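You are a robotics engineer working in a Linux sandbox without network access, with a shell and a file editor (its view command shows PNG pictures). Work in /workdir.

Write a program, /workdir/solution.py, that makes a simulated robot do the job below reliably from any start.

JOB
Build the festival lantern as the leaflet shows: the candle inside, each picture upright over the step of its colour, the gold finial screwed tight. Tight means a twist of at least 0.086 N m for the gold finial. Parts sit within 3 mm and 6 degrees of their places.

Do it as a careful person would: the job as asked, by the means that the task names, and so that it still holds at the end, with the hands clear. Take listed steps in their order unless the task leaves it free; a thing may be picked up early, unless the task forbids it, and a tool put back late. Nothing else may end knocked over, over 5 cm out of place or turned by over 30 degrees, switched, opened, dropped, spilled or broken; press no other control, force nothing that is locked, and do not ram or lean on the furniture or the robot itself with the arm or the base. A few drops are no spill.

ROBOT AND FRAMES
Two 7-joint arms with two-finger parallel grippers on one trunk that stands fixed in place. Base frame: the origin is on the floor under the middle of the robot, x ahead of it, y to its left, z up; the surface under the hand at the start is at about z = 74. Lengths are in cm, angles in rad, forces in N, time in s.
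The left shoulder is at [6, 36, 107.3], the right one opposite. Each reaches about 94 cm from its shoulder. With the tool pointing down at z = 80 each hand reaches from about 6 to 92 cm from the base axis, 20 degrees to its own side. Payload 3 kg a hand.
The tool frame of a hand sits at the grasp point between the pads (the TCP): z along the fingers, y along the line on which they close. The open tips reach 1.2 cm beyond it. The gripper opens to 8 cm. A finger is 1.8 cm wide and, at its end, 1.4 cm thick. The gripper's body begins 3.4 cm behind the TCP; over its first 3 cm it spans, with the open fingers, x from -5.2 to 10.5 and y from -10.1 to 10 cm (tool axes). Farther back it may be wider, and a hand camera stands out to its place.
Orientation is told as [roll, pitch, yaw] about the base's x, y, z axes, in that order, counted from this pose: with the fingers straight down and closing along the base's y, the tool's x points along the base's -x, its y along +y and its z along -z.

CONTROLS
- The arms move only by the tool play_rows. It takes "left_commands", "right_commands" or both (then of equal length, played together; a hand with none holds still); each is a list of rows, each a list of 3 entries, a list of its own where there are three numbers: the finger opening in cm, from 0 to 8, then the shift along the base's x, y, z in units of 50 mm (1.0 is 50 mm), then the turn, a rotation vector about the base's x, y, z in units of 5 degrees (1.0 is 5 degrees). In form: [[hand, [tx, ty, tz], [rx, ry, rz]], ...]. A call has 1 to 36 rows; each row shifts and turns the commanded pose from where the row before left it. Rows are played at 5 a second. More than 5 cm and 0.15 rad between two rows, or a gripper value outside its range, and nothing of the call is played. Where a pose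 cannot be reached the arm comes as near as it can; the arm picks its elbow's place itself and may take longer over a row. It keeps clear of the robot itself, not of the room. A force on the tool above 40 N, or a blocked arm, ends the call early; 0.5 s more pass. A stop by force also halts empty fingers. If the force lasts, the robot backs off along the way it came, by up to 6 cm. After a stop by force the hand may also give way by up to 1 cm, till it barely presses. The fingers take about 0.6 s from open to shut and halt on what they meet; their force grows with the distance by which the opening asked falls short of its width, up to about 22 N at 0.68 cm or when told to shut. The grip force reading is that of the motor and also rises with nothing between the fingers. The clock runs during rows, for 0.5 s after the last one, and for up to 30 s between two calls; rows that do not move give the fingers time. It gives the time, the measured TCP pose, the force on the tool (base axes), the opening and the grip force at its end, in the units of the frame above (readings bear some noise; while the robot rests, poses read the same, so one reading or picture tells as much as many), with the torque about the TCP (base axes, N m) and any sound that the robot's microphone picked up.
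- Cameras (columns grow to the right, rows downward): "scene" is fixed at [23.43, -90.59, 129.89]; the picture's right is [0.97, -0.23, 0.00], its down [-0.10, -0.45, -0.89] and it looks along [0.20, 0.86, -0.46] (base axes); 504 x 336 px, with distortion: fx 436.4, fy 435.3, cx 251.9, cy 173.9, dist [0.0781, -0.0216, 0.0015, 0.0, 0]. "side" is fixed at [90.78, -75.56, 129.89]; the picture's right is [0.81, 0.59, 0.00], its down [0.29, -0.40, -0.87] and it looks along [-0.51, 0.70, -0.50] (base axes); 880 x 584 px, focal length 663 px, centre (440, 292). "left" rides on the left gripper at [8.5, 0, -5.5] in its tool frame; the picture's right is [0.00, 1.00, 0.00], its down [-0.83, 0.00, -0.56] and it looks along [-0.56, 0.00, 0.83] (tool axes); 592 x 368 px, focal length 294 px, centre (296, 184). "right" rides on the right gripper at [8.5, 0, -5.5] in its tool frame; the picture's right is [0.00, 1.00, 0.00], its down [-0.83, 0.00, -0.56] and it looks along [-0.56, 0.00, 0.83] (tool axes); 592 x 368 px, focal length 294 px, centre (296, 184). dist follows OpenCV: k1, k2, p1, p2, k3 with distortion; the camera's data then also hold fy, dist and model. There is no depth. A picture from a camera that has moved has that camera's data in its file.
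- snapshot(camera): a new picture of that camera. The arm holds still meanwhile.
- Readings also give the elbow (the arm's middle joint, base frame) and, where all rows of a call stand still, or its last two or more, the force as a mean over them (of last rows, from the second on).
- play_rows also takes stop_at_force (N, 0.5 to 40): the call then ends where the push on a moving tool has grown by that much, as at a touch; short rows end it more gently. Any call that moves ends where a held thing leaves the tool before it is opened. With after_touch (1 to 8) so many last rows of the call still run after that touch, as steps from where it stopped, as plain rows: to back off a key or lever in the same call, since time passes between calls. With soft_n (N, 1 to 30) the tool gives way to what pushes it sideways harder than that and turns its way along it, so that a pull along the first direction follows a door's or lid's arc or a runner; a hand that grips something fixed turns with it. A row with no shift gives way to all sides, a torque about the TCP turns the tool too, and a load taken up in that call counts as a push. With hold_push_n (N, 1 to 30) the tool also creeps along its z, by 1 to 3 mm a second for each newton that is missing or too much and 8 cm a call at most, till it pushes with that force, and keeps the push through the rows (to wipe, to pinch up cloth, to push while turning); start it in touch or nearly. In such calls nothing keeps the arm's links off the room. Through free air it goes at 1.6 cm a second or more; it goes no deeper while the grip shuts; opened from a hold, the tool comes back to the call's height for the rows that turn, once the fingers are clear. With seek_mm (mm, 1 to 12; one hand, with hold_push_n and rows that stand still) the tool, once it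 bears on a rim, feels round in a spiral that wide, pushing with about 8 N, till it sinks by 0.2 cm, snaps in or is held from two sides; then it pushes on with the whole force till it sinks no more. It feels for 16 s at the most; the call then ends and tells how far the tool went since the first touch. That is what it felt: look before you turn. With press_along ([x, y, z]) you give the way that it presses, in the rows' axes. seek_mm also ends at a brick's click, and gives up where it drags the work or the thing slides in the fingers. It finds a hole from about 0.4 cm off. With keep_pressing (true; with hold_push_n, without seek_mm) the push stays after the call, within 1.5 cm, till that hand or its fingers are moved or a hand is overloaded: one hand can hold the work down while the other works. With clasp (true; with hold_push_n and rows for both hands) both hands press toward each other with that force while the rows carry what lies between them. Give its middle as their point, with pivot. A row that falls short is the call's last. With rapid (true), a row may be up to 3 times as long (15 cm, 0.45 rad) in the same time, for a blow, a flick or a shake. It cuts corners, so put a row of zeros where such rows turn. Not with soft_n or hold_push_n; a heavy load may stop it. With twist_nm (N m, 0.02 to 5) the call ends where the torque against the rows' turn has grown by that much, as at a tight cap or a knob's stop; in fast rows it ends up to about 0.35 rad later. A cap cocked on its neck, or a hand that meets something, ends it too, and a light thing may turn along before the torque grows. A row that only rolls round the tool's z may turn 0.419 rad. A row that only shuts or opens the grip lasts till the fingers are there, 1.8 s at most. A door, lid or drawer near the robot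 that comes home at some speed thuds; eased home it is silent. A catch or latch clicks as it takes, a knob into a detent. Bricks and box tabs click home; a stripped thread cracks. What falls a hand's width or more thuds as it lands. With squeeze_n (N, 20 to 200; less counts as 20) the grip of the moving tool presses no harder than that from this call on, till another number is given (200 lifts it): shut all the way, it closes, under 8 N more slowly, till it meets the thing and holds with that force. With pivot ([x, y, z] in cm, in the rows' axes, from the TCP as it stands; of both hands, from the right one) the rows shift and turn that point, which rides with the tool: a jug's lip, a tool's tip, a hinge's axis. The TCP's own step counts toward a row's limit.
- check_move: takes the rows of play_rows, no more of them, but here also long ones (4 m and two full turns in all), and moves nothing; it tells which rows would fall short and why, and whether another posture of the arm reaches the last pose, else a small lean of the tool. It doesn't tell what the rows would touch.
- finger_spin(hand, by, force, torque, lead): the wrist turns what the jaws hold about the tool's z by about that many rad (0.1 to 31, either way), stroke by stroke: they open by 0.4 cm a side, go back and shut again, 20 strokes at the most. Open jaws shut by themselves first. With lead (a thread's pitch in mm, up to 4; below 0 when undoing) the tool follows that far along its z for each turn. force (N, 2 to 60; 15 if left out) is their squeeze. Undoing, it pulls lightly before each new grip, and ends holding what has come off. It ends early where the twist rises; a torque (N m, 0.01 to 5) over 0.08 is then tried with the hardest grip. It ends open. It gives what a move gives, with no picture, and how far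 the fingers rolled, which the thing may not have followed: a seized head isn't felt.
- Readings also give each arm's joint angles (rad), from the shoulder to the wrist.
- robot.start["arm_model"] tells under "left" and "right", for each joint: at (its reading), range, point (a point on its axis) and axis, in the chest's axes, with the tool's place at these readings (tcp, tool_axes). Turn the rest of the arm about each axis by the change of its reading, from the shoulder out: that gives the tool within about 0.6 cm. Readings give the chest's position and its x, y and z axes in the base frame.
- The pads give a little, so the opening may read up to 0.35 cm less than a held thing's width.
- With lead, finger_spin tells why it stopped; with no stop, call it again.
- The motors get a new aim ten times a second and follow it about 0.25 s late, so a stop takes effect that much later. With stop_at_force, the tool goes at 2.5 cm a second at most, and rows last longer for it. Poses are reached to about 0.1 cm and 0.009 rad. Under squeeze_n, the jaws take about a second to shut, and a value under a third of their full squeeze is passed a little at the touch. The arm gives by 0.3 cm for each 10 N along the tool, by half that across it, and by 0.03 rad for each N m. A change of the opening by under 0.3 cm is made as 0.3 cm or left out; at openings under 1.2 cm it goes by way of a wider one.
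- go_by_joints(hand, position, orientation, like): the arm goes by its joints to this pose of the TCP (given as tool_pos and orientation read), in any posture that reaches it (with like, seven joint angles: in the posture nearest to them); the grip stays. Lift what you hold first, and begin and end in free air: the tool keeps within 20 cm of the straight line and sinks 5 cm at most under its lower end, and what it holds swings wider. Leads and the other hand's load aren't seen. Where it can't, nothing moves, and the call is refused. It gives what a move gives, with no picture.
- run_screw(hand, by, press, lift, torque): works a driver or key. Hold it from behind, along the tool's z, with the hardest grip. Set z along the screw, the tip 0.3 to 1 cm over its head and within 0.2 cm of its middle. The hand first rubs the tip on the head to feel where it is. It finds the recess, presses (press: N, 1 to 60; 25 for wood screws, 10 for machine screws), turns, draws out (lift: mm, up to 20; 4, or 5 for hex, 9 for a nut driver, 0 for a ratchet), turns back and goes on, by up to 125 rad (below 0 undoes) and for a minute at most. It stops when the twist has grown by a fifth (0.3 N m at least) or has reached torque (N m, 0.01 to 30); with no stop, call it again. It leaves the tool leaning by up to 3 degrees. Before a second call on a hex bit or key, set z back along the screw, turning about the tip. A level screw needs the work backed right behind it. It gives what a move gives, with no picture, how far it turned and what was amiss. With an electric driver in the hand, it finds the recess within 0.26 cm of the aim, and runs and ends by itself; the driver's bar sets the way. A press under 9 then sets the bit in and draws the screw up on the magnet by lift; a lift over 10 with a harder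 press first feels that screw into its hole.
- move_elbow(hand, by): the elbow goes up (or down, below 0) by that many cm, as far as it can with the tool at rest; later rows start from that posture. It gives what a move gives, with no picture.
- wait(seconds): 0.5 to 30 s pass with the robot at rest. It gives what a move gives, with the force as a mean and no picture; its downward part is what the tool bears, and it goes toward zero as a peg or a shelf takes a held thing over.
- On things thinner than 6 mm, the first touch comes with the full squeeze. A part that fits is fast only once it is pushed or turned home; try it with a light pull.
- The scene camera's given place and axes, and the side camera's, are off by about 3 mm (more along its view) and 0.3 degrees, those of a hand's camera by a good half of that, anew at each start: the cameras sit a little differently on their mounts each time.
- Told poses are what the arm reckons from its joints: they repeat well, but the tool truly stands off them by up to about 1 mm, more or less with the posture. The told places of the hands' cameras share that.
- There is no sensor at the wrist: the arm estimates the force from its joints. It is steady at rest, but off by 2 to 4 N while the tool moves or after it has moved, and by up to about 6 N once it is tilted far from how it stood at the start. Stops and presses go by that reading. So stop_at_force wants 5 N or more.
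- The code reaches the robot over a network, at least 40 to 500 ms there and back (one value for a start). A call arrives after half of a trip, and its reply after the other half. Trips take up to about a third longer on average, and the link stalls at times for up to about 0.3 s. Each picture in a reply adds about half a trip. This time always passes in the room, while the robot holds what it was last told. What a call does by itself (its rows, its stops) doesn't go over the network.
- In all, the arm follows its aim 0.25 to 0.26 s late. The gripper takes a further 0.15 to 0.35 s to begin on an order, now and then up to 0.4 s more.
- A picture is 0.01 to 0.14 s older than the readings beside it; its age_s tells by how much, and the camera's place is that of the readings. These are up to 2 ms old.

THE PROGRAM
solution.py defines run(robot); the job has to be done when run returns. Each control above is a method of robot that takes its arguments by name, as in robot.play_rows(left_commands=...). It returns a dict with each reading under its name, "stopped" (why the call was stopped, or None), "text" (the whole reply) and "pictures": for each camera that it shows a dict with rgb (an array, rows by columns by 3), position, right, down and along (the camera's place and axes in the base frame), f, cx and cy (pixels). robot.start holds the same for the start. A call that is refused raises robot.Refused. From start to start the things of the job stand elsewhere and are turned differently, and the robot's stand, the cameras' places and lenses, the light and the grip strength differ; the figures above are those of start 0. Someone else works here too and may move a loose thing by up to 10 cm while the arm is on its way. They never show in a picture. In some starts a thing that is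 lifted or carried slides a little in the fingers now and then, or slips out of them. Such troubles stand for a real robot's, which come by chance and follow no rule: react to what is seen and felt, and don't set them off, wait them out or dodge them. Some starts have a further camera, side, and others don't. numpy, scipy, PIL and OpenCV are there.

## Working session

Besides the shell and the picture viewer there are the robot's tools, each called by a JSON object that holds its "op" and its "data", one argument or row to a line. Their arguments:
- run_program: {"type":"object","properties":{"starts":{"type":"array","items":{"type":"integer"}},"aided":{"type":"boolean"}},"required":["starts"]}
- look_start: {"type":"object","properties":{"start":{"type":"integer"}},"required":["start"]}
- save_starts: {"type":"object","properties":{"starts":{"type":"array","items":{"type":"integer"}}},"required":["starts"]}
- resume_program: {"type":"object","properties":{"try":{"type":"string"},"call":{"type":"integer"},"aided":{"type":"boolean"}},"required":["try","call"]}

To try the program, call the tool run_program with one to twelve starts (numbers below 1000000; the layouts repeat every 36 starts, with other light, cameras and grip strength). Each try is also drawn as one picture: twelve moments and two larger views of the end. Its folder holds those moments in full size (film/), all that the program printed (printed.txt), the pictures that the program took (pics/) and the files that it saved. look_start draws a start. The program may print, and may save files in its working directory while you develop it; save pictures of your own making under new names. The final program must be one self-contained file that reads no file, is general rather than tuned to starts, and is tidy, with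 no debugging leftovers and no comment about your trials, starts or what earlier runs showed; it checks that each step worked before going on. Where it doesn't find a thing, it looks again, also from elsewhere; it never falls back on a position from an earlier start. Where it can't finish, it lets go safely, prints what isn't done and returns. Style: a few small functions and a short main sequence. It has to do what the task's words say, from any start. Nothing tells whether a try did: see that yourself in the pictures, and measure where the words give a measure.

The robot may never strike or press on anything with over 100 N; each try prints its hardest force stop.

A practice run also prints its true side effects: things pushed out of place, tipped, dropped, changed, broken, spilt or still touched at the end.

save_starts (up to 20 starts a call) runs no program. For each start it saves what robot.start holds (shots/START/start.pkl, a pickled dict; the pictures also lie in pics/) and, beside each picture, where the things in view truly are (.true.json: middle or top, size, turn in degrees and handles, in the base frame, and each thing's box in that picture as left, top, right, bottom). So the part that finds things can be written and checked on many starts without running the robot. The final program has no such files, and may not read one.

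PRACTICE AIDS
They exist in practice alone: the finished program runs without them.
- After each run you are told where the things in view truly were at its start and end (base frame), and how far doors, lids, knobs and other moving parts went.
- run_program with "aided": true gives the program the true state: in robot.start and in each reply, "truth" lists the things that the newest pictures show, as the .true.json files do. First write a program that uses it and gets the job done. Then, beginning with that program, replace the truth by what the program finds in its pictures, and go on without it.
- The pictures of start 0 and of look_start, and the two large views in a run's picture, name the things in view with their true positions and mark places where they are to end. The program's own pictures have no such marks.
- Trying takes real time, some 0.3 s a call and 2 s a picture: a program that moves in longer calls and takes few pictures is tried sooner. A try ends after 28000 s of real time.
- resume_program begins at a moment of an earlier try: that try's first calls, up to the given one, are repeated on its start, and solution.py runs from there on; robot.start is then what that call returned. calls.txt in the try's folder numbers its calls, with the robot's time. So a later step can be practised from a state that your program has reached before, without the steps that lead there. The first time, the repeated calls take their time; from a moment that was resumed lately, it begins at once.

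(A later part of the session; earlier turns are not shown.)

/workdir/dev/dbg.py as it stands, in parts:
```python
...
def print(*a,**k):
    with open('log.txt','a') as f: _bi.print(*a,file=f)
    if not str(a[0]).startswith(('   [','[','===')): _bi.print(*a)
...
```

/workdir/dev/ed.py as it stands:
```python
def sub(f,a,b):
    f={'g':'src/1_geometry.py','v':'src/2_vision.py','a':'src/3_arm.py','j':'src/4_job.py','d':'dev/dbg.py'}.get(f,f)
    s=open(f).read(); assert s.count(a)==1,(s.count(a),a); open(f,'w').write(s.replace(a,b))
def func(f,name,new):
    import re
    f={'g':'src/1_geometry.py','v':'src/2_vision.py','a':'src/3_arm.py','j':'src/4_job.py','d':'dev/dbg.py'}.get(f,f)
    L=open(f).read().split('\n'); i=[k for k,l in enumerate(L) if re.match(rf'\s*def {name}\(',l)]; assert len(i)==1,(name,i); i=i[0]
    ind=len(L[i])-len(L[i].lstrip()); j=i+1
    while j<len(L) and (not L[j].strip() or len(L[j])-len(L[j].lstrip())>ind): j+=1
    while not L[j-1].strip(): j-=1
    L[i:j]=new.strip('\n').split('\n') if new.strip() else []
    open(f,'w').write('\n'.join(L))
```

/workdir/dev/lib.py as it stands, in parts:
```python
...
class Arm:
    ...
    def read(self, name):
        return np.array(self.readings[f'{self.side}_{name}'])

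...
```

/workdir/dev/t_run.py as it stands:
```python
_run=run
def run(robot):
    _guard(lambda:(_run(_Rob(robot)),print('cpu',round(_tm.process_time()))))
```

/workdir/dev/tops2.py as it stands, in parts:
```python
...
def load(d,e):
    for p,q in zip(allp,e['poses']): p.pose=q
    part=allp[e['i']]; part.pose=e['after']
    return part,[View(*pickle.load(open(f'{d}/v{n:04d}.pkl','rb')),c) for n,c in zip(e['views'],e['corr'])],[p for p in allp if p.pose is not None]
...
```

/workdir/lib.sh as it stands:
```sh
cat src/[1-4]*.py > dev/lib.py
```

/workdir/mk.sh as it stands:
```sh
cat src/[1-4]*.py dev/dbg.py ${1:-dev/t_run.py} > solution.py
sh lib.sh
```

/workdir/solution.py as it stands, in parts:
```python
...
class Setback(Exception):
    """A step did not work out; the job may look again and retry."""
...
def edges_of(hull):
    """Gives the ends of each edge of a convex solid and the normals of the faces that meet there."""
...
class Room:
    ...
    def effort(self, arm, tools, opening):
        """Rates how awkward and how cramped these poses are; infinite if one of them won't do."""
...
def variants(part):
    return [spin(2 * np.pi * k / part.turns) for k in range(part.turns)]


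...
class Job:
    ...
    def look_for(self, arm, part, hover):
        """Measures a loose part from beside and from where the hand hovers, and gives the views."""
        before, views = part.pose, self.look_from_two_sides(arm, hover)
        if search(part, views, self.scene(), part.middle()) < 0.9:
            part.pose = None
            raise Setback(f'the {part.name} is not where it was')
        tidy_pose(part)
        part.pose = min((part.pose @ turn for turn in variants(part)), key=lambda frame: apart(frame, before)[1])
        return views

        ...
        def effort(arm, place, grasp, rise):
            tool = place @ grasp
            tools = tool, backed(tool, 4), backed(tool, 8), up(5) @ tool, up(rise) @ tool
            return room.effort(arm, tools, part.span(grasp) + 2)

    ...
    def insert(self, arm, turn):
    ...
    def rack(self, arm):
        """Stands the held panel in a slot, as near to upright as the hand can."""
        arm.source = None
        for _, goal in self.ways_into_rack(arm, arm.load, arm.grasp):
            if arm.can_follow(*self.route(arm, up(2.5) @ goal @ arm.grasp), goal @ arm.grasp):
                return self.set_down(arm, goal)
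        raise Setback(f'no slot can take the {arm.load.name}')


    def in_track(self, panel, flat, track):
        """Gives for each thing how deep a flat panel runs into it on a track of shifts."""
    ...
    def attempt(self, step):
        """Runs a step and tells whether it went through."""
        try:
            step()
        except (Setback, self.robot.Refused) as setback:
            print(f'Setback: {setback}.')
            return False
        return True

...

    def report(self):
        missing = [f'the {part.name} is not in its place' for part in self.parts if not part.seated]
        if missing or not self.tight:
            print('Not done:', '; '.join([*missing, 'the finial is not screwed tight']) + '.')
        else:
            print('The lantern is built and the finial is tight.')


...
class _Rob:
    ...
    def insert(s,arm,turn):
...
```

```bash
cd /workdir; cat src/[1-4]*.py > /tmp/all.py; awk 'length>120{print FILENAME": "FNR": "$0}' src/*.py; python -m pyflakes /tmp/all.py 2>&1 | head; python - <<'E'
import ast,re,collections
s=open('/tmp/all.py').read(); t=ast.parse(s)
names=[n.name for n in ast.walk(t) if isinstance(n,(ast.FunctionDef,ast.ClassDef))]
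for n in t.body:
    if isinstance(n,ast.Assign):
        names+=[x.id for tg in n.targets for x in ast.walk(tg) if isinstance(x,ast.Name)]
    if isinstance(n,(ast.Import,ast.ImportFrom)): names+=[a.asname or a.name for a in n.names]
print([n for n in names if len(re.findall(r'\b'+n+r'\b',s))<2])
fs=sorted(((n.end_lineno-n.lineno+1,n.name) for n in ast.walk(t) if isinstance(n,ast.FunctionDef)),reverse=True); print(len(fs),fs[:12])
attrs=set(re.findall(r'self\.(\w+)\s*(?:,|=)',s)); print([a for a in attrs if len(re.findall(r'\.'+a+r'\b',s))<2])
for n in ast.walk(t):
    if isinstance(n,ast.FunctionDef):
        used={x.id for x in ast.walk(n) if isinstance(x,ast.Name) and isinstance(x.ctx,ast.Load)}
        un=[a.arg for a in n.args.args if a.arg not in used]+[x.id for x in ast.walk(n) if isinstance(x,ast.Name) and isinstance(x.ctx,ast.Store) and x.id not in used and x.id!='_']
        if un: print(n.name,un)
E
```

```text
src/1_geometry.py: 136:         wire = np.vstack([np.linspace(p, q, 2 + int(norm(q - p) / 0.7)) for hull in hulls for p, q, _, _ in edges_of(hull)])
src/2_vision.py: 252:     """Gives the few distinct poses, shifted from a stance by between low and high, at which the part's colours show best."""
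src/4_job.py: 442:         """Chooses an arm, a grasp and one of its goals, if any will do, and turns the part's frame to suit the grasp."""
src/4_job.py: 454:                 takes = [(take, turn) for turn in variants(part) if (take := effort(arm, part.pose @ turn, grasp, 12)) < np.inf]
python3.13: No module named pyflakes
[]
194 [(29, 'nearest_edges'), (26, 'plan'), (24, 'drag'), (22, 'search'), (22, 'likely_poses'), (21, 'visible_edges'), (21, 'make_kit'), (20, 'line_up'), (19, 'scooping'), (18, '__init__'), (17, 'tighten'), (17, 'survey')]
['WALL', 'scoop', 'separate']
let_go ['self']
find_grooves ['self']
lower ['self']
```

```bash
cd /workdir; cat > dev/e1.py <<'E'
import sys; sys.path.insert(0,'dev')
from ed import *
sub('g',"""        wire = np.vstack([np.linspace(p, q, 2 + int(norm(q - p) / 0.7)) for hull in hulls for p, q, _, _ in edges_of(hull)])
""","""        wire = np.vstack([np.linspace(p, q, 2 + int(norm(q - p) / 0.7))
                          for hull in hulls for p, q, _, _ in edges_of(hull)])
""")
sub('v','"""Gives the few distinct poses, shifted from a stance by between low and high, at which the part\'s colours show best."""',
 '"""Gives the few distinct poses, stances shifted by low to high, at which the part\'s colours show best."""')
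sub('j','"""Chooses an arm, a grasp and one of its goals, if any will do, and turns the part\'s frame to suit the grasp."""',
 '"""Chooses an arm, a grasp and one of its goals, if any will do, and turns the part\'s frame to suit."""')
sub('j',"""                takes = [(take, turn) for turn in variants(part) if (take := effort(arm, part.pose @ turn, grasp, 12)) < np.inf]
""","""                takes = [(effort(arm, part.pose @ turn, grasp, 12), turn) for turn in variants(part)]
                takes = [(take, turn) for take, turn in takes if take < np.inf]
""")
sub('j',"{arm.load.name}')\n\n\n    def in_track","{arm.load.name}')\n\n    def in_track")
sub('j',"""            part.pose = None
            raise Setback(f'the {part.name} is not where it was')""","""            part.pose, part.seated = None, False
            raise Setback(f'the {part.name} is not where it was')""")
sub('j',"except (Setback, self.robot.Refused) as setback:","except (Setback, ValueError, self.robot.Refused) as setback:")
func('j','report','''
    def report(self):
        missing = ', '.join(part.name for part in self.parts if not part.seated)
        if missing:
            print(f'Not done: these parts are not in their places: {missing}.')
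        print('The lantern is built and the finial is tight.' if self.tight else 'Not done: the finial is not tight.')
''')
E
python dev/e1.py; awk 'length>120{print FILENAME": "FNR": "$0}' src/*.py; sh mk.sh; OMP_NUM_THREADS=1 S=a timeout 500 python dev/simu.py 3 | tail -5; cat src/[1-4]*.py > solution.py; wc -l solution.py
```

```text
The lantern is built and the finial is tight.
cpu 58
off seat: []
1789 solution.py
```

{"op": "run_program", "data": {
  "starts": [44,45,46,47,48,50,51,52,53,54,56,57]
}}

```text
start 44: the program ran to its end; ended at 763 s after 387 calls; force stops 0; side effects: none; picture: runs/064_start44/film.png
truly, at the start (base frame, cm): lantern plinth middle [69.7, -4.2, 76.4], turned 70.0 degrees; battery candle middle [44.8, -1.4, 77.8], turned 93.0 degrees; lantern post middle [53.7, 29.7, 81.4], turned -92.0 degrees; lantern post middle [53.5, 23.7, 81.4], turned -92.0 degrees; lantern post middle [53.3, 17.7, 81.4], turned -92.0 degrees; lantern post middle [53.1, 11.7, 81.4], turned -92.0 degrees; yellow picture panel middle [51.2, -18.8, 80.4], turned -2.0 degrees; blue picture panel middle [51.0, -24.4, 80.4], turned -2.0 degrees; orange picture panel middle [50.9, -30.0, 80.4], turned -2.0 degrees; purple picture panel middle [50.7, -35.6, 80.4], turned -2.0 degrees; top frame middle [70.7, 14.5, 79.3], turned -92.0 degrees; large roof middle [71.8, -29.3, 76.7], turned 71.0 degrees; small roof middle [62.5, 30.4, 76.6], turned -118.0 degrees; gold finial middle [47.4, 5.4, 76.8], turned 84.0 degrees; green craft board middle [61.7, -3.1, 75.3], turned -92.0 degrees; lantern leaflet middle [93.4, 24.9, 87.3], turned -88.0 degrees
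truly, at the end (base frame, cm): lantern plinth middle [69.6, -4.2, 76.4], turned 70.0 degrees; battery candle middle [69.6, -4.2, 79.3], turned 101.0 degrees; lantern post middle [66.7, 2.2, 82.8], turned -112.0 degrees; lantern post middle [76.1, -1.3, 82.8], turned -22.0 degrees; lantern post middle [63.1, -7.2, 82.8], turned -110.0 degrees; lantern post middle [72.5, -10.7, 82.8], turned -110.0 degrees; yellow picture panel middle [74.3, -6.0, 82.8], turned 69.0 degrees; blue picture panel middle [71.3, 0.5, 82.8], turned 159.0 degrees; orange picture panel middle [64.9, -2.5, 82.8], turned 69.0 degrees; purple picture panel middle [67.8, -8.9, 82.8], turned -21.0 degrees; top frame middle [69.7, -4.2, 92.4], turned -21.0 degrees; large roof middle [69.7, -4.2, 91.1], turned 69.0 degrees; small roof middle [69.6, -4.3, 94.0], turned -111.0 degrees; gold finial middle [69.7, -4.2, 97.0], turned 39.0 degrees
The lantern is built and the finial is tight.

start 45: the program ran to its end; ended at 746 s after 377 calls; force stops 0; side effects: none; picture: runs/064_start45/film.png
truly, at the start (base frame, cm): lantern plinth middle [57.1, 0.4, 76.4], turned -89.0 degrees; battery candle middle [37.8, 1.9, 77.8], turned -175.0 degrees; lantern post middle [41.7, 32.7, 81.4], turned -89.0 degrees; lantern post middle [41.7, 26.7, 81.4], turned -89.0 degrees; lantern post middle [41.8, 20.7, 81.4], turned -89.0 degrees; lantern post middle [41.9, 14.7, 81.4], turned -89.0 degrees; yellow picture panel middle [41.3, -15.8, 80.4], turned 1.0 degrees; blue picture panel middle [41.3, -21.4, 80.4], turned 1.0 degrees; orange picture panel middle [41.4, -27.0, 80.4], turned 1.0 degrees; purple picture panel middle [41.5, -32.6, 80.4], turned 1.0 degrees;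 top frame middle [57.4, 19.9, 79.3], turned -178.0 degrees; large roof middle [58.3, -24.9, 76.7], turned 93.0 degrees; small roof middle [50.9, 36.5, 76.6], turned 167.0 degrees; gold finial middle [37.2, -8.3, 76.8], turned 39.0 degrees; green craft board middle [51.1, 0.3, 75.3], turned -89.0 degrees; lantern leaflet middle [90.5, 14.4, 87.3], turned -93.0 degrees
truly, at the end (base frame, cm): lantern plinth middle [57.1, 0.4, 76.4], turned -89.0 degrees; battery candle middle [57.1, 0.4, 79.3], turned -146.0 degrees; lantern post middle [62.0, 5.5, 82.8], turned -90.0 degrees; lantern post middle [52.0, 5.4, 82.8], turned -91.0 degrees; lantern post middle [62.1, -4.6, 82.8], turned -88.0 degrees; lantern post middle [52.1, -4.6, 82.8], turned -89.0 degrees; yellow picture panel middle [52.0, 0.4, 82.8], turned 91.0 degrees; blue picture panel middle [57.1, -4.6, 82.8], turned 1.0 degrees; orange picture panel middle [62.1, 0.5, 82.8], turned 91.0 degrees; purple picture panel middle [56.9, 5.4, 82.8], turned 1.0 degrees; top frame middle [57.0, 0.4, 92.4], turned -180.0 degrees; large roof middle [57.0, 0.5, 91.1], turned 91.0 degrees; small roof middle [57.1, 0.5, 94.0], turned 90.0 degrees; gold finial middle [57.0, 0.4, 97.0], turned 61.0 degrees
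The lantern is built and the finial is tight.

start 46: the program ran to its end; ended at 970 s after 446 calls; force stops 0; side effects: none; picture: runs/064_start46/film.png
truly, at the start (base frame, cm): lantern plinth middle [53.8, 2.3, 76.4], turned -90.0 degrees; battery candle middle [33.2, -7.9, 77.8], turned -79.0 degrees; lantern post middle [38.8, 34.8, 81.4], turned -90.0 degrees; lantern post middle [38.8, 28.8, 81.4], turned -90.0 degrees; lantern post middle [38.8, 22.8, 81.4], turned -90.0 degrees; lantern post middle [38.8, 16.8, 81.4], turned -90.0 degrees; yellow picture panel middle [37.7, -13.7, 80.4], turned 0.0 degrees; blue picture panel middle [37.7, -19.3, 80.4], turned 0.0 degrees; orange picture panel middle [37.7, -24.9, 80.4], turned 0.0 degrees; purple picture panel middle [37.7, -30.5, 80.4], turned 0.0 degrees; top frame middle [56.3, 20.1, 79.3], turned -90.0 degrees; large roof middle [58.7, -20.3, 76.7], turned -114.0 degrees; small roof middle [52.2, 40.5, 76.4], turned 113.0 degrees; gold finial middle [28.5, 14.7, 75.6], turned -179.0 degrees; lantern leaflet middle [84.6, 27.6, 87.3], turned -94.0 degrees; green craft board middle [47.8, 2.3, 75.3], turned -90.0 degrees
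truly, at the end (base frame, cm): lantern plinth middle [53.8, 2.3, 76.4], turned -90.0 degrees; lantern post middle [48.8, 7.3, 82.8], turned -90.0 degrees; lantern post middle [58.8, 7.2, 82.8], turned -90.0 degrees; lantern post middle [48.7, -2.7, 82.8], turned -89.0 degrees; lantern post middle [58.8, -2.8, 82.8], turned -89.0 degrees; yellow picture panel middle [48.7, 2.3, 82.8], turned 90.0 degrees; blue picture panel middle [53.8, -2.8, 82.8], turned 0.0 degrees; orange picture panel middle [58.8, 2.3, 82.8], turned 90.0 degrees; purple picture panel middle [53.8, 7.3, 82.8], turned 0.0 degrees; top frame middle [53.8, 2.3, 92.4], turned -90.0 degrees; large roof middle [53.8, 2.3, 91.1], turned -90.0 degrees; small roof middle [53.8, 2.4, 94.0], turned 90.0 degrees; gold finial middle [53.8, 2.3, 97.0], turned 88.0 degrees
Setback: the post left the fingers.
Setback: the small roof left the fingers.
The lantern is built and the finial is tight.

start 47: the program ran to its end; ended at 1319 s after 509 calls; force stops 0; side effects: none; picture: runs/064_start47/film.png
truly, at the start (base frame, cm): lantern plinth middle [54.3, 2.6, 76.4], turned 87.0 degrees; battery candle middle [31.5, -1.9, 77.8], turned 98.0 degrees; lantern post middle [38.7, 42.1, 81.4], turned -91.0 degrees; lantern post middle [38.7, 36.1, 81.4], turned -91.0 degrees; lantern post middle [38.6, 30.1, 81.4], turned -91.0 degrees; lantern post middle [38.5, 24.1, 81.4], turned -91.0 degrees; yellow picture panel middle [37.3, -6.3, 80.4], turned -1.0 degrees; blue picture panel middle [37.2, -11.9, 80.4], turned -1.0 degrees; orange picture panel middle [37.2, -17.5, 80.4], turned -1.0 degrees; purple picture panel middle [37.1, -23.1, 80.4], turned -1.0 degrees;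 top frame middle [53.3, 24.0, 79.3], turned -80.0 degrees; large roof middle [58.6, -18.9, 76.7], turned 2.0 degrees; small roof middle [58.9, 44.5, 76.6], turned -101.0 degrees; gold finial middle [28.9, 21.8, 76.2], turned 143.0 degrees; green craft board middle [47.4, 9.6, 75.3], turned -91.0 degrees; lantern leaflet middle [81.7, 25.4, 87.3], turned -76.0 degrees
truly, at the end (base frame, cm): lantern plinth middle [54.3, 2.6, 76.4], turned 87.0 degrees; battery candle middle [54.2, 2.7, 79.5], turned 63.0 degrees; lantern post middle [49.5, 7.9, 82.8], turned 177.0 degrees; lantern post middle [59.5, 7.4, 82.8], turned -93.0 degrees; lantern post middle [49.1, -2.1, 82.8], turned -93.0 degrees; lantern post middle [59.0, -2.6, 82.8], turned -93.0 degrees; yellow picture panel middle [37.3, -6.3, 80.4], turned -1.0 degrees; blue picture panel middle [37.2, -11.9, 80.4], turned -1.0 degrees; orange picture panel middle [49.3, 2.9, 82.8], turned 88.0 degrees; purple picture panel middle [39.7, -17.7, 76.7], turned 91.0 degrees; top frame middle [53.3, 24.0, 79.3], turned -80.0 degrees; large roof middle [37.4, 11.6, 76.7], turned 0.0 degrees; small roof middle [58.9, 44.5, 76.6], turned -101.0 degrees; gold finial middle [28.8, 21.8, 76.2], turned 142.0 degrees
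Setback: the post left the fingers.
Setback: the purple panel left the fingers.
Setback: the purple panel left the fingers.
Setback: the fingers missed the purple panel.
Setback: the fingers missed the purple panel.
Setback: the fingers missed the purple panel.
Setback: the fingers missed the purple panel.
Setback: the fingers missed the purple panel.
Setback: the fingers missed the purple panel.
Setback: the fingers missed the purple panel.
Setback: the fingers missed the purple panel.
Setback: the fingers missed the purple panel.
Not done: these parts are not in their places: purple panel, blue panel, yellow panel, top frame, large roof, small roof, finial.
Not done: the finial is not tight.

start 48: the program ran to its end; ended at 856 s after 402 calls; force stops 0; side effects: none; picture: runs/064_start48/film.png
truly, at the start (base frame, cm): lantern plinth middle [49.6, -4.2, 76.4], turned -18.0 degrees; battery candle middle [28.0, 18.7, 77.1], turned 52.0 degrees; lantern post middle [38.5, 26.3, 81.4], turned -90.0 degrees; lantern post middle [38.5, 20.3, 81.4], turned -90.0 degrees; lantern post middle [38.5, 14.3, 81.4], turned -90.0 degrees; lantern post middle [38.5, 8.3, 81.4], turned -90.0 degrees; yellow picture panel middle [37.5, -22.2, 80.4], turned 0.0 degrees; blue picture panel middle [37.5, -27.8, 80.4], turned 0.0 degrees; orange picture panel middle [37.5, -33.4, 80.4], turned 0.0 degrees; purple picture panel middle [37.5, -39.0, 80.4], turned 0.0 degrees; top frame middle [47.6, 18.4, 79.3], turned 90.0 degrees; large roof middle [56.4, -35.6, 76.7], turned -44.0 degrees; small roof middle [52.7, 32.7, 76.3], turned -87.0 degrees; gold finial middle [30.7, -12.4, 76.8], turned 42.0 degrees; green craft board middle [47.5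, -6.2, 75.3], turned -90.0 degrees; lantern leaflet middle [84.7, 20.4, 87.3], turned -78.0 degrees
truly, at the end (base frame, cm): lantern plinth middle [49.6, -4.2, 76.4], turned -19.0 degrees; battery candle middle [49.6, -4.1, 79.3], turned 1.0 degrees; lantern post middle [46.5, 2.2, 82.8], turned 160.0 degrees; lantern post middle [56.0, -1.0, 82.8], turned -108.0 degrees; lantern post middle [43.3, -7.3, 82.8], turned -110.0 degrees; lantern post middle [52.8, -10.5, 82.8], turned -109.0 degrees; yellow picture panel middle [48.1, -8.9, 82.8], turned 161.0 degrees; blue picture panel middle [54.4, -5.8, 82.8], turned 71.0 degrees; orange picture panel middle [51.3, 0.6, 82.8], turned 161.0 degrees; purple picture panel middle [44.9, -2.5, 82.8], turned 71.0 degrees; top frame middle [49.7, -4.2, 92.4], turned 71.0 degrees; large roof middle [49.7, -4.2, 91.1], turned -19.0 degrees; small roof middle [49.7, -4.2, 94.0], turned -109.0 degrees; gold finial middle [49.7, -4.2, 97.0], turned 39.0 degrees
The lantern is built and the finial is tight.

start 50: the program ran to its end; ended at 723 s after 372 calls; force stops 0; side effects: none; picture: runs/064_start50/film.png
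truly, at the start (base frame, cm): lantern plinth middle [53.7, -15.6, 76.4], turned -178.0 degrees; battery candle middle [28.4, 7.8, 76.7], turned -11.0 degrees; lantern post middle [38.5, 26.3, 81.4], turned -90.0 degrees; lantern post middle [38.5, 20.3, 81.4], turned -90.0 degrees; lantern post middle [38.5, 14.3, 81.4], turned -90.0 degrees; lantern post middle [38.5, 8.3, 81.4], turned -90.0 degrees; yellow picture panel middle [37.5, -22.2, 80.4], turned 0.0 degrees; blue picture panel middle [37.5, -27.8, 80.4], turned 0.0 degrees; orange picture panel middle [37.5, -33.4, 80.4], turned 0.0 degrees; purple picture panel middle [37.5, -39.0, 80.4], turned 0.0 degrees; top frame middle [56.0, 11.6, 79.3], turned -90.0 degrees; large roof middle [57.0, -35.9, 76.7], turned -41.0 degrees; small roof middle [53.5, 26.3, 76.6], turned 149.0 degrees; gold finial middle [34.9, -7.1, 76.8], turned -147.0 degrees; green craft board middle [47.5, -6.2, 75.3], turned -90.0 degrees
truly, at the end (base frame, cm): lantern plinth middle [53.7, -15.6, 76.4], turned -178.0 degrees; battery candle middle [53.7, -15.6, 79.3], turned -127.0 degrees; lantern post middle [58.6, -10.5, 82.8], turned -88.0 degrees; lantern post middle [48.6, -10.7, 82.8], turned -90.0 degrees; lantern post middle [58.9, -20.4, 82.8], turned -89.0 degrees; lantern post middle [48.9, -20.7, 82.8], turned -89.0 degrees; yellow picture panel middle [53.6, -10.6, 82.8], turned 1.0 degrees; blue picture panel middle [48.7, -15.6, 82.8], turned 91.0 degrees; orange picture panel middle [53.9, -20.6, 82.8], turned 1.0 degrees; top frame middle [53.7, -15.6, 92.4], turned -89.0 degrees; large roof middle [53.7, -15.6, 91.1], turned 1.0 degrees; small roof middle [53.7, -15.5, 94.0], turned 91.0 degrees;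 gold finial middle [53.7, -15.6, 97.0], turned -180.0 degrees
The lantern is built and the finial is tight.

start 51: the program ran to its end; ended at 907 s after 392 calls; force stops 0; side effects: none; picture: runs/064_start51/film.png
truly, at the start (base frame, cm): lantern plinth middle [43.9, -9.3, 76.4], turned 15.0 degrees; battery candle middle [28.2, 2.7, 77.8], turned -90.0 degrees; lantern post middle [33.5, 26.3, 81.4], turned -90.0 degrees; lantern post middle [33.5, 20.3, 81.4], turned -90.0 degrees; lantern post middle [33.5, 14.3, 81.4], turned -90.0 degrees; lantern post middle [33.5, 8.3, 81.4], turned -90.0 degrees; yellow picture panel middle [32.5, -22.2, 80.4], turned 0.0 degrees; blue picture panel middle [32.5, -27.8, 80.4], turned 0.0 degrees; orange picture panel middle [32.5, -33.4, 80.4], turned 0.0 degrees; purple picture panel middle [32.5, -39.0, 80.4], turned 0.0 degrees; top frame middle [51.0, 11.6, 79.3], turned -90.0 degrees; large roof middle [47.8, -31.8, 76.7], turned 75.0 degrees; small roof middle [54.8, 25.3, 76.6], turned -90.0 degrees; gold finial middle [28.1, -12.6, 76.8], turned -135.0 degrees; lantern leaflet middle [73.7, 8.0, 87.3], turned -86.0 degrees; green craft board middle [42.5, -6.2, 75.3], turned -90.0 degrees
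truly, at the end (base frame, cm): lantern plinth middle [43.9, -9.3, 76.4], turned 15.0 degrees; battery candle middle [43.9, -9.3, 79.3], turned -117.0 degrees; lantern post middle [47.4, -3.2, 82.8], turned -164.0 degrees; lantern post middle [37.8, -5.8, 82.8], turned -77.0 degrees; lantern post middle [50.0, -12.9, 82.8], turned -76.0 degrees; lantern post middle [40.3, -15.4, 82.8], turned -75.0 degrees; yellow picture panel middle [45.1, -14.2, 82.8], turned 15.0 degrees; blue picture panel middle [48.7, -8.1, 82.8], turned 105.0 degrees; orange picture panel middle [42.5, -4.5, 82.8], turned 15.0 degrees; purple picture panel middle [39.0, -10.6, 82.8], turned 105.0 degrees; top frame middle [43.8, -9.3, 92.4], turned -75.0 degrees; large roof middle [43.8, -9.3, 91.1], turned 105.0 degrees; small roof middle [43.8, -9.2, 94.0], turned -75.0 degrees; gold finial middle [43.8, -9.3, 97.0], turned -65.0 degrees
Setback: the large roof left the fingers.
The lantern is built and the finial is tight.

start 52: the program ran to its end; ended at 823 s after 405 calls; force stops 0; side effects: none; picture: runs/064_start52/film.png
truly, at the start (base frame, cm): lantern plinth middle [56.6, 0.2, 76.4], turned 2.0 degrees; battery candle middle [43.2, -1.7, 77.8], turned 39.0 degrees; lantern post middle [44.1, 30.7, 81.4], turned -90.0 degrees; lantern post middle [44.1, 24.7, 81.4], turned -90.0 degrees; lantern post middle [44.1, 18.7, 81.4], turned -90.0 degrees; lantern post middle [44.1, 12.7, 81.4], turned -90.0 degrees; yellow picture panel middle [43.1, -17.8, 80.4], turned 0.0 degrees; blue picture panel middle [43.2, -23.4, 80.4], turned 0.0 degrees; orange picture panel middle [43.2, -29.0, 80.4], turned 0.0 degrees; purple picture panel middle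 [43.2, -34.6, 80.4], turned 0.0 degrees; top frame middle [61.6, 16.0, 79.3], turned -90.0 degrees; large roof middle [64.2, -30.6, 76.7], turned -74.0 degrees; small roof middle [52.9, 36.2, 76.4], turned -132.0 degrees; gold finial middle [34.7, -13.0, 76.2], turned 118.0 degrees; yellow t-shirt middle [71.6, -51.2, 75.2], its own corners (two of the hem, then the upper outer ends) [[59.1, -44.1, 74.2], [60.4, -43.8, 75.2], [69.2, -52.2, 75.6], [69.7, -53.8, 74.5]], the middle of its top edge [61.8, -58.3, 74.9], 25% lying open; lantern leaflet middle [87.2, 21.2, 87.3], turned -105.0 degrees
truly, at the end (base frame, cm): lantern plinth middle [56.6, 0.2, 76.4], turned 2.0 degrees; battery candle middle [56.6, 0.2, 79.3], turned 14.0 degrees; lantern post middle [61.4, 5.4, 82.8], turned -88.0 degrees; lantern post middle [51.4, 5.0, 82.8], turned -90.0 degrees; lantern post middle [61.8, -4.7, 82.8], turned -90.0 degrees; lantern post middle [51.8, -5.0, 82.8], turned -88.0 degrees; yellow picture panel middle [56.8, -4.8, 82.8], turned 1.0 degrees; blue picture panel middle [61.6, 0.3, 82.8], turned 92.0 degrees; orange picture panel middle [56.4, 5.3, 82.8], turned 2.0 degrees; purple picture panel middle [51.6, 0.1, 82.8], turned 92.0 degrees; top frame middle [56.6, 0.2, 92.4], turned -88.0 degrees; large roof middle [56.6, 0.3, 91.1], turned 2.0 degrees; small roof middle [56.6, 0.3, 94.0], turned -178.0 degrees; gold finial middle [56.6, 0.2, 97.0], turned -155.0 degrees
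Setback: the fingers do not get round the top frame.
The lantern is built and the finial is tight.

start 53: the program ran to its end; ended at 827 s after 305 calls; force stops 0; side effects: none; picture: runs/064_start53/film.png
truly, at the start (base frame, cm): lantern plinth middle [48.5, -1.2, 76.4], turned -90.0 degrees; battery candle middle [26.8, 15.0, 77.8], turned -103.0 degrees; lantern post middle [33.5, 31.3, 81.4], turned -90.0 degrees; lantern post middle [33.5, 25.3, 81.4], turned -90.0 degrees; lantern post middle [33.5, 19.3, 81.4], turned -90.0 degrees; lantern post middle [33.5, 13.3, 81.4], turned -90.0 degrees; yellow picture panel middle [32.5, -17.2, 80.4], turned 0.0 degrees; blue picture panel middle [32.5, -22.8, 80.4], turned 0.0 degrees; orange picture panel middle [32.5, -28.4, 80.4], turned 0.0 degrees; purple picture panel middle [32.5, -34.0, 80.4], turned 0.0 degrees; top frame middle [48.1, 16.1, 79.3], turned -76.0 degrees; large roof middle [52.2, -31.6, 76.7], turned 147.0 degrees; small roof middle [50.4, 34.9, 76.6], turned -85.0 degrees; gold finial middle [23.8, -5.3, 76.2], turned -112.0 degrees; lantern leaflet middle [79.8, 15.8, 87.3], turned -105.0 degrees; yellow t-shirt middle [61.6, -51.1, 75.2], its own corners (two of the hem, then the upper outer ends) [[49.1, -44.0, 74.2], [50.4, -43.7, 75.2], [59.2, -52.2, 75.6], [59.7, -53.8, 74.5]], the middle of its top edge [51.9, -58.3, 74.9], 25% lying open
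truly, at the end (base frame, cm): lantern plinth middle [48.5, -1.2, 76.4], turned -90.0 degrees; battery candle middle [48.5, -1.2, 79.3], turned -70.0 degrees; lantern post middle [62.3, 8.4, 75.6], turned 180.0 degrees; lantern post middle [43.5, 3.8, 82.8], turned -180.0 degrees; lantern post middle [53.5, -6.1, 82.8], turned -90.0 degrees; lantern post middle [43.5, -6.1, 82.8], turned -90.0 degrees; yellow picture panel middle [32.5, -17.2, 80.4], turned 0.0 degrees; blue picture panel middle [32.5, -22.8, 80.4], turned 0.0 degrees; orange picture panel middle [32.5, -28.4, 80.4], turned 0.0 degrees; purple picture panel middle [32.5, -34.0, 80.4], turned 0.0 degrees; top frame middle [32.5, 4.9, 79.3], turned -90.0 degrees; large roof middle [52.2, -31.6, 76.7], turned 147.0 degrees; small roof middle [50.4, 34.9, 76.6], turned -85.0 degrees; gold finial middle [23.7, -5.3, 76.1], turned -111.0 degrees; yellow t-shirt middle [61.6, -51.1, 75.2], its own corners (two of the hem, then the upper outer ends) [[49.1, -44.0, 74.2], [50.4, -43.7, 75.2], [59.2, -52.2, 75.6], [59.7, -53.8, 74.5]], the middle of its top edge [51.9, -58.3, 74.9], 25% lying open
Setback: the post left the fingers.
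Setback: no hand can take the post.
Setback: no hand can take the post.
Setback: no hand can take the post.
Setback: no hand can take the post.
Setback: no hand can take the post.
Setback: no hand can take the post.
Setback: no hand can take the post.
Setback: no hand can take the post.
Setback: no hand can take the post.
Setback: no hand can take the post.
Setback: no hand can take the post.
Not done: these parts are not in their places: post, purple panel, orange panel, blue panel, yellow panel, top frame, large roof, small roof, finial.
Not done: the finial is not tight.

start 54: the program ran to its end; ended at 1168 s after 518 calls; force stops 0; side effects: none; picture: runs/064_start54/film.png
truly, at the start (base frame, cm): lantern plinth middle [57.0, 0.0, 76.4], turned -90.0 degrees; battery candle middle [39.4, 0.1, 77.8], turned 75.0 degrees; lantern post middle [41.8, 32.4, 81.4], turned -90.0 degrees; lantern post middle [41.8, 26.4, 81.4], turned -90.0 degrees; lantern post middle [41.9, 20.4, 81.4], turned -90.0 degrees; lantern post middle [41.9, 14.4, 81.4], turned -90.0 degrees; yellow picture panel middle [41.1, -16.1, 80.4], turned 0.0 degrees; blue picture panel middle [41.1, -21.7, 80.4], turned 0.0 degrees; orange picture panel middle [41.2, -27.3, 80.4], turned 0.0 degrees; purple picture panel middle [41.2, -32.9, 80.4], turned 0.0 degrees; top frame middle [53.3, 18.7, 79.3], turned -157.0 degrees; large roof middle [62.4, -22.5, 76.7], turned 79.0 degrees; small roof middle [61.1, 36.6, 76.6], turned 51.0 degrees; gold finial middle [38.8, -11.2, 76.8], turned -75.0 degrees; green craft board middle [51.0, 0.0, 75.3], turned -90.0 degrees; lantern leaflet middle [87.5, 27.1, 87.3], turned -96.0 degrees
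truly, at the end (base frame, cm): lantern plinth middle [57.0, 0.0, 76.4], turned -90.0 degrees; battery candle middle [57.0, 0.0, 79.3], turned 35.0 degrees; lantern post middle [62.0, 5.0, 82.8], turned -89.0 degrees; lantern post middle [52.0, 4.9, 82.8], turned 91.0 degrees; lantern post middle [62.0, -4.9, 82.8], turned -92.0 degrees; lantern post middle [52.0, -5.0, 82.8], turned -93.0 degrees; yellow picture panel middle [52.1, 0.0, 82.8], turned 90.0 degrees; blue picture panel middle [57.1, -5.0, 82.8], turned 1.0 degrees; orange picture panel middle [62.0, 0.1, 82.8], turned 90.0 degrees; purple picture panel middle [57.1, 5.0, 82.8], turned 1.0 degrees; top frame middle [57.0, 0.0, 92.4], turned -180.0 degrees; large roof middle [57.0, 0.0, 91.1], turned 90.0 degrees; small roof middle [65.1, 46.0, 75.4], turned 61.0 degrees; gold finial middle [38.8, -11.2, 76.8], turned -75.0 degrees
Setback: the post left the fingers.
Setback: the small roof left the fingers.
Setback: the small roof is not where it was.
Setback: no hand can take the small roof.
Setback: no hand can take the small roof.
Setback: no hand can take the small roof.
Setback: no hand can take the small roof.
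Setback: no hand can take the small roof.
Setback: no hand can take the small roof.
Setback: no hand can take the small roof.
Setback: no hand can take the small roof.
Setback: no hand can take the small roof.
Not done: these parts are not in their places: small roof, finial.
Not done: the finial is not tight.

start 56: the program ran to its end; ended at 994 s after 435 calls; force stops 0; side effects: none; picture: runs/064_start56/film.png
truly, at the start (base frame, cm): lantern plinth middle [50.2, -2.5, 76.4], turned 107.0 degrees; battery candle middle [26.2, 15.5, 77.8], turned -164.0 degrees; lantern post middle [32.9, 31.6, 81.4], turned -90.0 degrees; lantern post middle [32.9, 25.6, 81.4], turned -90.0 degrees; lantern post middle [32.9, 19.6, 81.4], turned -90.0 degrees; lantern post middle [33.0, 13.6, 81.4], turned -90.0 degrees; yellow picture panel middle [32.1, -16.9, 80.4], turned 0.0 degrees; blue picture panel middle [32.2, -22.5, 80.4], turned 0.0 degrees; orange picture panel middle [32.2, -28.1, 80.4], turned 0.0 degrees; purple picture panel middle [32.2, -33.7, 80.4], turned 0.0 degrees; top frame middle [45.3, 17.0, 79.3], turned 18.0 degrees; large roof middle [49.6, -27.1, 76.7], turned 98.0 degrees; small roof middle [48.6, 34.9, 76.6], turned 166.0 degrees; gold finial middle [26.9, -9.0, 76.8], turned -122.0 degrees; lantern leaflet middle [75.8, 25.1, 87.3], turned -92.0 degrees; green craft board middle [42.1, -0.8, 75.3], turned -90.0 degrees
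truly, at the end (base frame, cm): lantern plinth middle [50.2, -2.4, 76.4], turned 107.0 degrees; battery candle middle [50.2, -2.4, 79.3], turned -114.0 degrees; lantern post middle [53.6, 3.8, 82.8], turned -163.0 degrees; lantern post middle [44.0, 0.9, 82.8], turned -74.0 degrees; lantern post middle [56.5, -5.8, 82.8], turned -74.0 degrees; lantern post middle [46.8, -8.7, 82.8], turned -74.0 degrees; yellow picture panel middle [55.0, -1.0, 82.8], turned 106.0 degrees; blue picture panel middle [48.9, 2.4, 82.8], turned 16.0 degrees; orange picture panel middle [45.4, -3.8, 82.8], turned 106.0 degrees; purple picture panel middle [51.7, -7.2, 82.8], turned 16.0 degrees; top frame middle [50.2, -2.4, 92.4], turned 16.0 degrees; large roof middle [50.2, -2.4, 91.1], turned 106.0 degrees; small roof middle [50.2, -2.4, 94.0], turned 106.0 degrees; gold finial middle [50.2, -2.4, 97.0], turned -97.0 degrees; yellow t-shirt middle [61.6, -51.1, 75.2], its own corners (two of the hem, then the upper outer ends) [[49.1, -44.0, 74.2], [50.4, -43.7, 75.2], [59.2, -52.2, 75.6], [59.7, -53.8, 74.5]], the middle of its top edge [51.9, -58.3, 74.9], 25% lying open
Setback: the post left the fingers.
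Setback: the large roof left the fingers.
The lantern is built and the finial is tight.

start 57: the program ran to its end; ended at 858 s after 432 calls; force stops 0; side effects: none; picture: runs/064_start57/film.png
truly, at the start (base frame, cm): lantern plinth middle [68.5, -1.2, 76.4], turned -90.0 degrees; battery candle middle [43.6, -9.7, 76.7], turned -74.0 degrees; lantern post middle [53.5, 31.3, 81.4], turned -90.0 degrees; lantern post middle [53.5, 25.3, 81.4], turned -90.0 degrees; lantern post middle [53.5, 19.3, 81.4], turned -90.0 degrees; lantern post middle [53.5, 13.3, 81.4], turned -90.0 degrees; yellow picture panel middle [52.5, -17.2, 80.4], turned 0.0 degrees; blue picture panel middle [52.5, -22.8, 80.4], turned 0.0 degrees; orange picture panel middle [52.5, -28.4, 80.4], turned 0.0 degrees; purple picture panel middle [52.5, -34.0, 80.4], turned 0.0 degrees; top frame middle [71.0, 16.6, 79.3], turned -90.0 degrees; large roof middle [73.6, -21.1, 76.7], turned 89.0 degrees; small roof middle [73.4, 37.8, 76.3], turned -154.0 degrees; gold finial middle [44.0, 18.8, 76.2], turned -84.0 degrees; green craft board middle [62.5, -1.2, 75.3], turned -90.0 degrees
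truly, at the end (base frame, cm): lantern plinth middle [68.5, -1.2, 76.4], turned -90.0 degrees; battery candle middle [68.5, -1.2, 79.5], turned -19.0 degrees; lantern post middle [63.5, 3.8, 82.8], turned -92.0 degrees; lantern post middle [73.5, 3.8, 82.8], turned -1.0 degrees; lantern post middle [63.5, -6.2, 82.8], turned -92.0 degrees; lantern post middle [73.5, -6.2, 82.8], turned 179.0 degrees; yellow picture panel middle [63.4, -1.1, 82.8], turned 90.0 degrees; blue picture panel middle [68.4, -6.2, 82.8], turned -1.0 degrees; orange picture panel middle [73.5, -1.4, 82.8], turned 89.0 degrees; purple picture panel middle [68.4, 3.8, 82.8], turned -1.0 degrees; top frame middle [68.5, -1.2, 92.4], turned 0.0 degrees; large roof middle [68.5, -1.2, 91.1], turned 90.0 degrees; small roof middle [68.5, -1.1, 94.0], turned 89.0 degrees; gold finial middle [68.5, -1.2, 97.0], turned 117.0 degrees
Setback: the right arm falls short of its aim.
The lantern is built and the finial is tight.
```

```bash
cd /workdir; cp solution.py sol_064.py; ls runs/064_start47/pics | wc -l; ls runs/064_start47/pics | tail -5; ls runs/064_start47/film; ls runs/064_start47
```

```text
342
548_right.png
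552_right.json
552_right.png
554_right.json
554_right.png
00_0s.png
01_56s.png
02_83s.png
03_131s.png
04_214s.png
05_271s.png
06_396s.png
07_507s.png
08_738s.png
09_1022s.png
10_1138s.png
11_1319s.png
calls.txt
film
film.png
pics
printed.txt
solution.py
```

View /workdir/runs/064_start47/film.png

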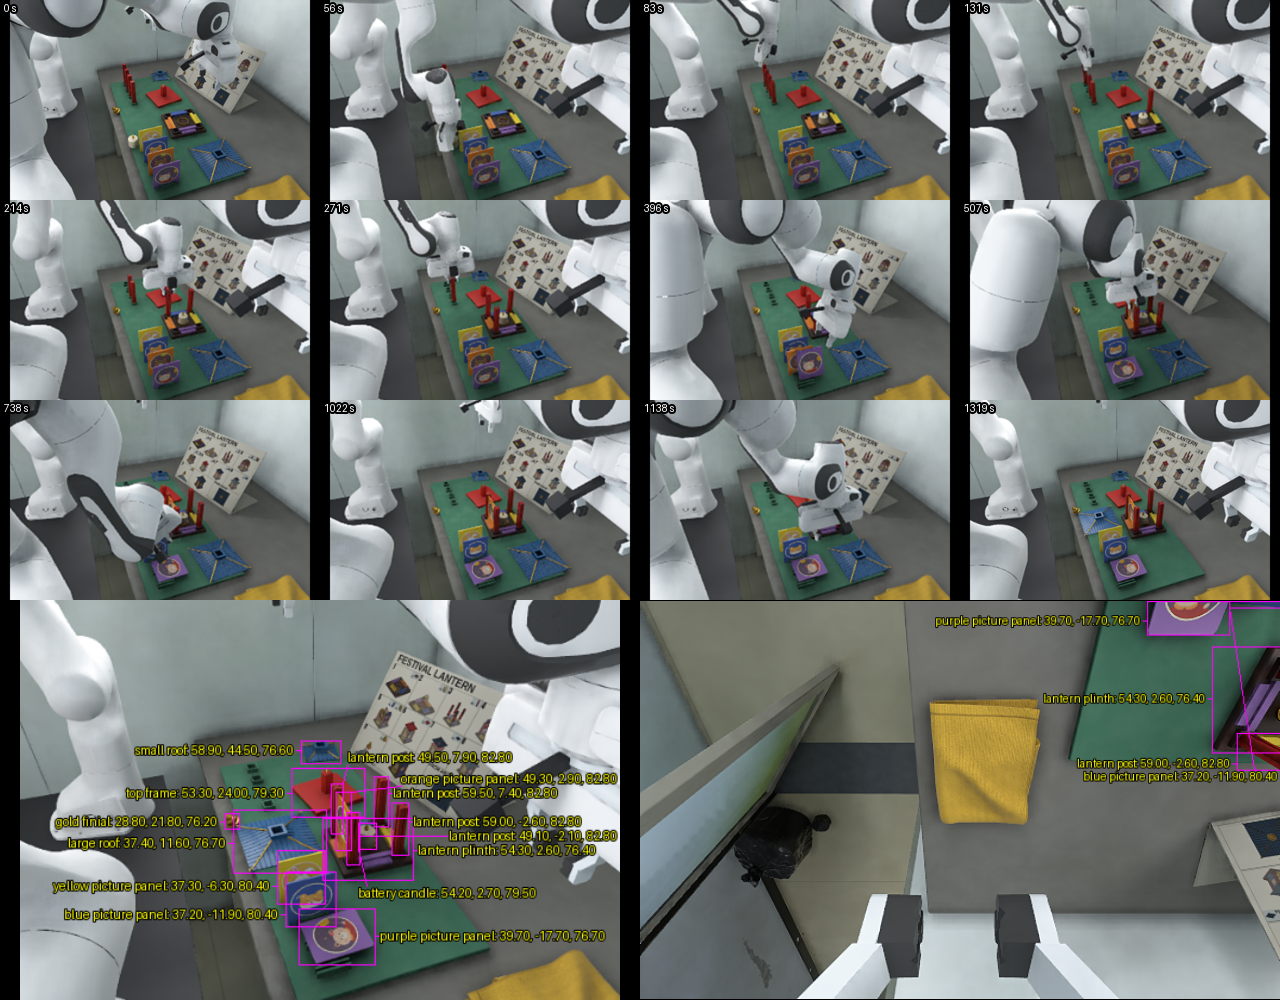

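```bash
cd /workdir; awk '{printf "%s:%s:%s ", $1,$2,substr($4,1,4)}' runs/064_start47/calls.txt | fold -w 250 | sed -n '9,22p'; cat dev/t_s.py | head -40; ls runs/064_start47/pics | grep png | tr '\n' ' ' | cut -c900-
```

```text
66.5:snap 146:267.6:play 147:267.9:snap 148:269.6:play 149:270.9:play 150:271.1:snap 151:275.6:play 152:278.0:play 153:278.2:snap 154:280.5:play 155:280.7:snap 156:282.1:play 157:282.3:snap 158:283.5:play 159:283.8:snap 160:287.0:play 161:288.6:play 
162:290.3:play 163:290.5:snap 164:291.1:chec 165:294.9:play 166:296.7:go_b 167:296.9:snap 168:298.4:play 169:298.6:snap 170:307.6:play 171:307.8:chec 172:310.8:play 173:311.0:snap 174:312.7:play 175:312.9:snap 176:315.3:play 177:317.0:play 178:320.9:
play 179:321.2:snap 180:322.3:play 181:322.5:snap 182:324.2:play 183:325.5:play 184:325.8:snap 185:328.4:play 186:332.4:play 187:335.2:play 188:335.4:snap 189:339.2:play 190:339.4:snap 191:343.3:play 192:346.9:play 193:347.1:snap 194:351.6:play 195:3
51.8:snap 196:376.2:play 197:376.4:snap 198:378.6:play 199:378.9:snap 200:383.7:chec 201:388.6:play 202:388.9:snap 203:391.3:play 204:391.5:snap 205:394.4:play 206:396.2:go_b 207:398.1:play 208:401.9:play 209:402.1:snap 210:403.8:play 211:405.3:play 
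212:405.5:snap 213:407.8:play 214:412.1:play 215:413.8:go_b 216:415.7:play 217:415.9:snap 218:418.6:play 219:418.8:snap 220:421.1:play 221:425.2:play 222:425.4:snap 223:428.0:play 224:428.2:snap 225:454.6:chec 226:456.9:play 227:457.1:snap 228:459.4:
play 229:459.6:snap 230:461.6:chec 231:463.9:play 232:464.1:snap 233:466.4:play 234:466.6:snap 235:469.3:play 236:471.2:play 237:475.2:play 238:475.4:snap 239:476.5:play 240:476.8:snap 241:478.5:play 242:479.8:play 243:480.0:snap 244:484.9:play 245:4
85.1:snap 246:488.7:play 247:488.9:snap 248:492.3:play 249:496.9:play 250:497.1:snap 251:502.9:play 252:503.2:snap 253:507.4:play 254:508.9:play 255:510.4:play 256:510.6:snap 257:514.8:play 258:515.0:snap 259:516.6:play 260:516.8:snap 261:526.5:chec 
262:530.1:play 263:537.2:go_b 264:539.2:play 265:539.5:snap 266:543.5:play 267:543.7:snap 268:551.8:play 269:556.9:play 270:558.3:play 271:560.0:play 272:561.5:play 273:567.6:play 274:569.7:go_b 275:573.8:play 276:574.0:snap 277:576.3:play 278:576.5:
snap 279:580.8:play 280:582.4:go_b 281:587.3:play 282:587.5:snap 283:589.8:play 284:590.0:snap 285:613.3:play 286:613.5:snap 287:615.8:play 288:616.0:snap 289:625.2:chec 290:627.4:play 291:628.5:play 292:628.7:snap 293:632.9:play 294:633.2:snap 295:6
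41.3:play 296:646.4:play 297:647.9:play 298:649.4:play 299:651.2:play 300:657.1:play 301:660.2:play 302:660.4:snap 303:664.8:play 304:665.1:snap 305:669.0:play 306:673.2:play 307:673.5:snap 308:677.9:play 309:678.1:snap 310:699.4:play 311:699.7:snap 
312:701.1:play 313:701.4:snap 314:710.8:chec 315:714.0:play 316:715.1:play 317:715.4:snap 318:719.4:play 319:719.6:snap 320:728.0:play 321:733.1:play 322:734.4:play 323:735.9:play 324:737.6:play 325:743.6:play 326:745.6:go_b 327:747.8:play 328:748.0:
snap 329:749.9:play 330:750.1:snap 331:752.4:play 332:756.7:play 333:756.9:snap 334:759.5:play 335:759.8:snap 336:783.9:play 337:784.1:snap 338:785.6:play 339:785.9:snap 340:800.6:play 341:800.8:chec 342:805.6:play 343:807.4:go_b 344:809.1:play 345:8
09.3:snap 346:813.3:play 347:813.6:snap 348:821.6:play 349:826.6:play 350:828.1:play 351:829.6:play 352:831.1:play 353:835.5:play 354:835.7:snap 355:838.0:play 356:838.2:snap 357:842.5:play 358:844.1:go_b 359:848.0:play 360:848.2:snap 361:850.5:play 
362:850.8:snap 363:873.0:play 364:873.2:snap 365:875.4:play 366:875.6:snap 367:884.7:chec 368:887.6:play 369:888.9:play 370:889.1:snap 371:893.2:play 372:893.5:snap 373:901.6:play 374:906.7:play 375:908.2:play 376:909.9:play 377:911.5:play 378:917.4:
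# scoop trials at several leans: lifts the panel, lays it back, and goes again
def run(robot):
    job=_resume(robot); p=job.parts[5]; S={}; gu=job.get_under
    def gu2(arm,panel,path): S.update(path=path,pose=panel.pose); gu(arm,panel,path)
    def back(arm):
        arm.move(up(-1.7)@arm.tool(),step=.4); arm.load=None
        _tr(arm,arm.tool(),[(g,up(.3)@t) for g,t in S['path'][::-2]]); arm.move(up(5)@arm.tool(),step=1); p.pose=S['pose']; print(f'=== lean {SCOOP*100} OK')
    job.rack=back; job.get_under=gu2
    def go():
        global SCOOP
        for SCOOP in (.66,.6,.7,.66,.6,.7):
            job.tried.clear()
            try:
                for _ in range(4):
                    job.inspect(p)
                    if job.scoop(p) or not job.drag(p): break
            except Setback as e: print(f'=== lean {SCOOP*100} FAIL {e}')
            if p.pose is None: p.pose=S['pose']
    _guard(go)
right.png 217_left.png 219_left.png 223_right.png 225_right.png 228_right.png 230_right.png 233_right.png 235_right.png 241_right.png 244_right.png 249_left.png 252_left.png 255_right.png 257_right.png 261_right.png 263_right.png 266_right.png 268_right.png 272_right.png 274_right.png 278_right.png 280_right.png 282_right.png 285_right.png 287_right.png 292_right.png 294_right.png 296_right.png 302_right.png 304_right.png 314_left.png 316_left.png 320_right.png 322_right.png 325_right.png 327_right.png 331_right.png 333_right.png 342_left.png 344_left.png 347_right.png 349_right.png 352_right.png 354_right.png 358_right.png 360_right.png 370_left.png 372_left.png 375_right.png 377_right.png 380_right.png 382_right.png 388_left.png 390_left.png 398_left.png 400_left.png 404_right.png 406_right.png 409_right.png 411_right.png 415_right.png 417_right.png 426_left.png 428_left.png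 431_right.png 433_right.png 435_right.png 437_right.png 445_left.png 447_left.png 455_left.png 458_left.png 462_right.png 464_right.png 466_right.png 468_right.png 472_right.png 474_right.png 484_left.png 486_left.png 489_right.png 491_right.png 494_right.png 496_right.png 499_right.png 501_right.png 505_right.png 508_right.png 511_right.png 513_right.png 519_right.png 521_right.png 527_left.png 529_left.png 536_left.png 538_left.png 541_right.png 543_right.png 546_right.png 548_right.png 552_right.png 554_right.png 
```

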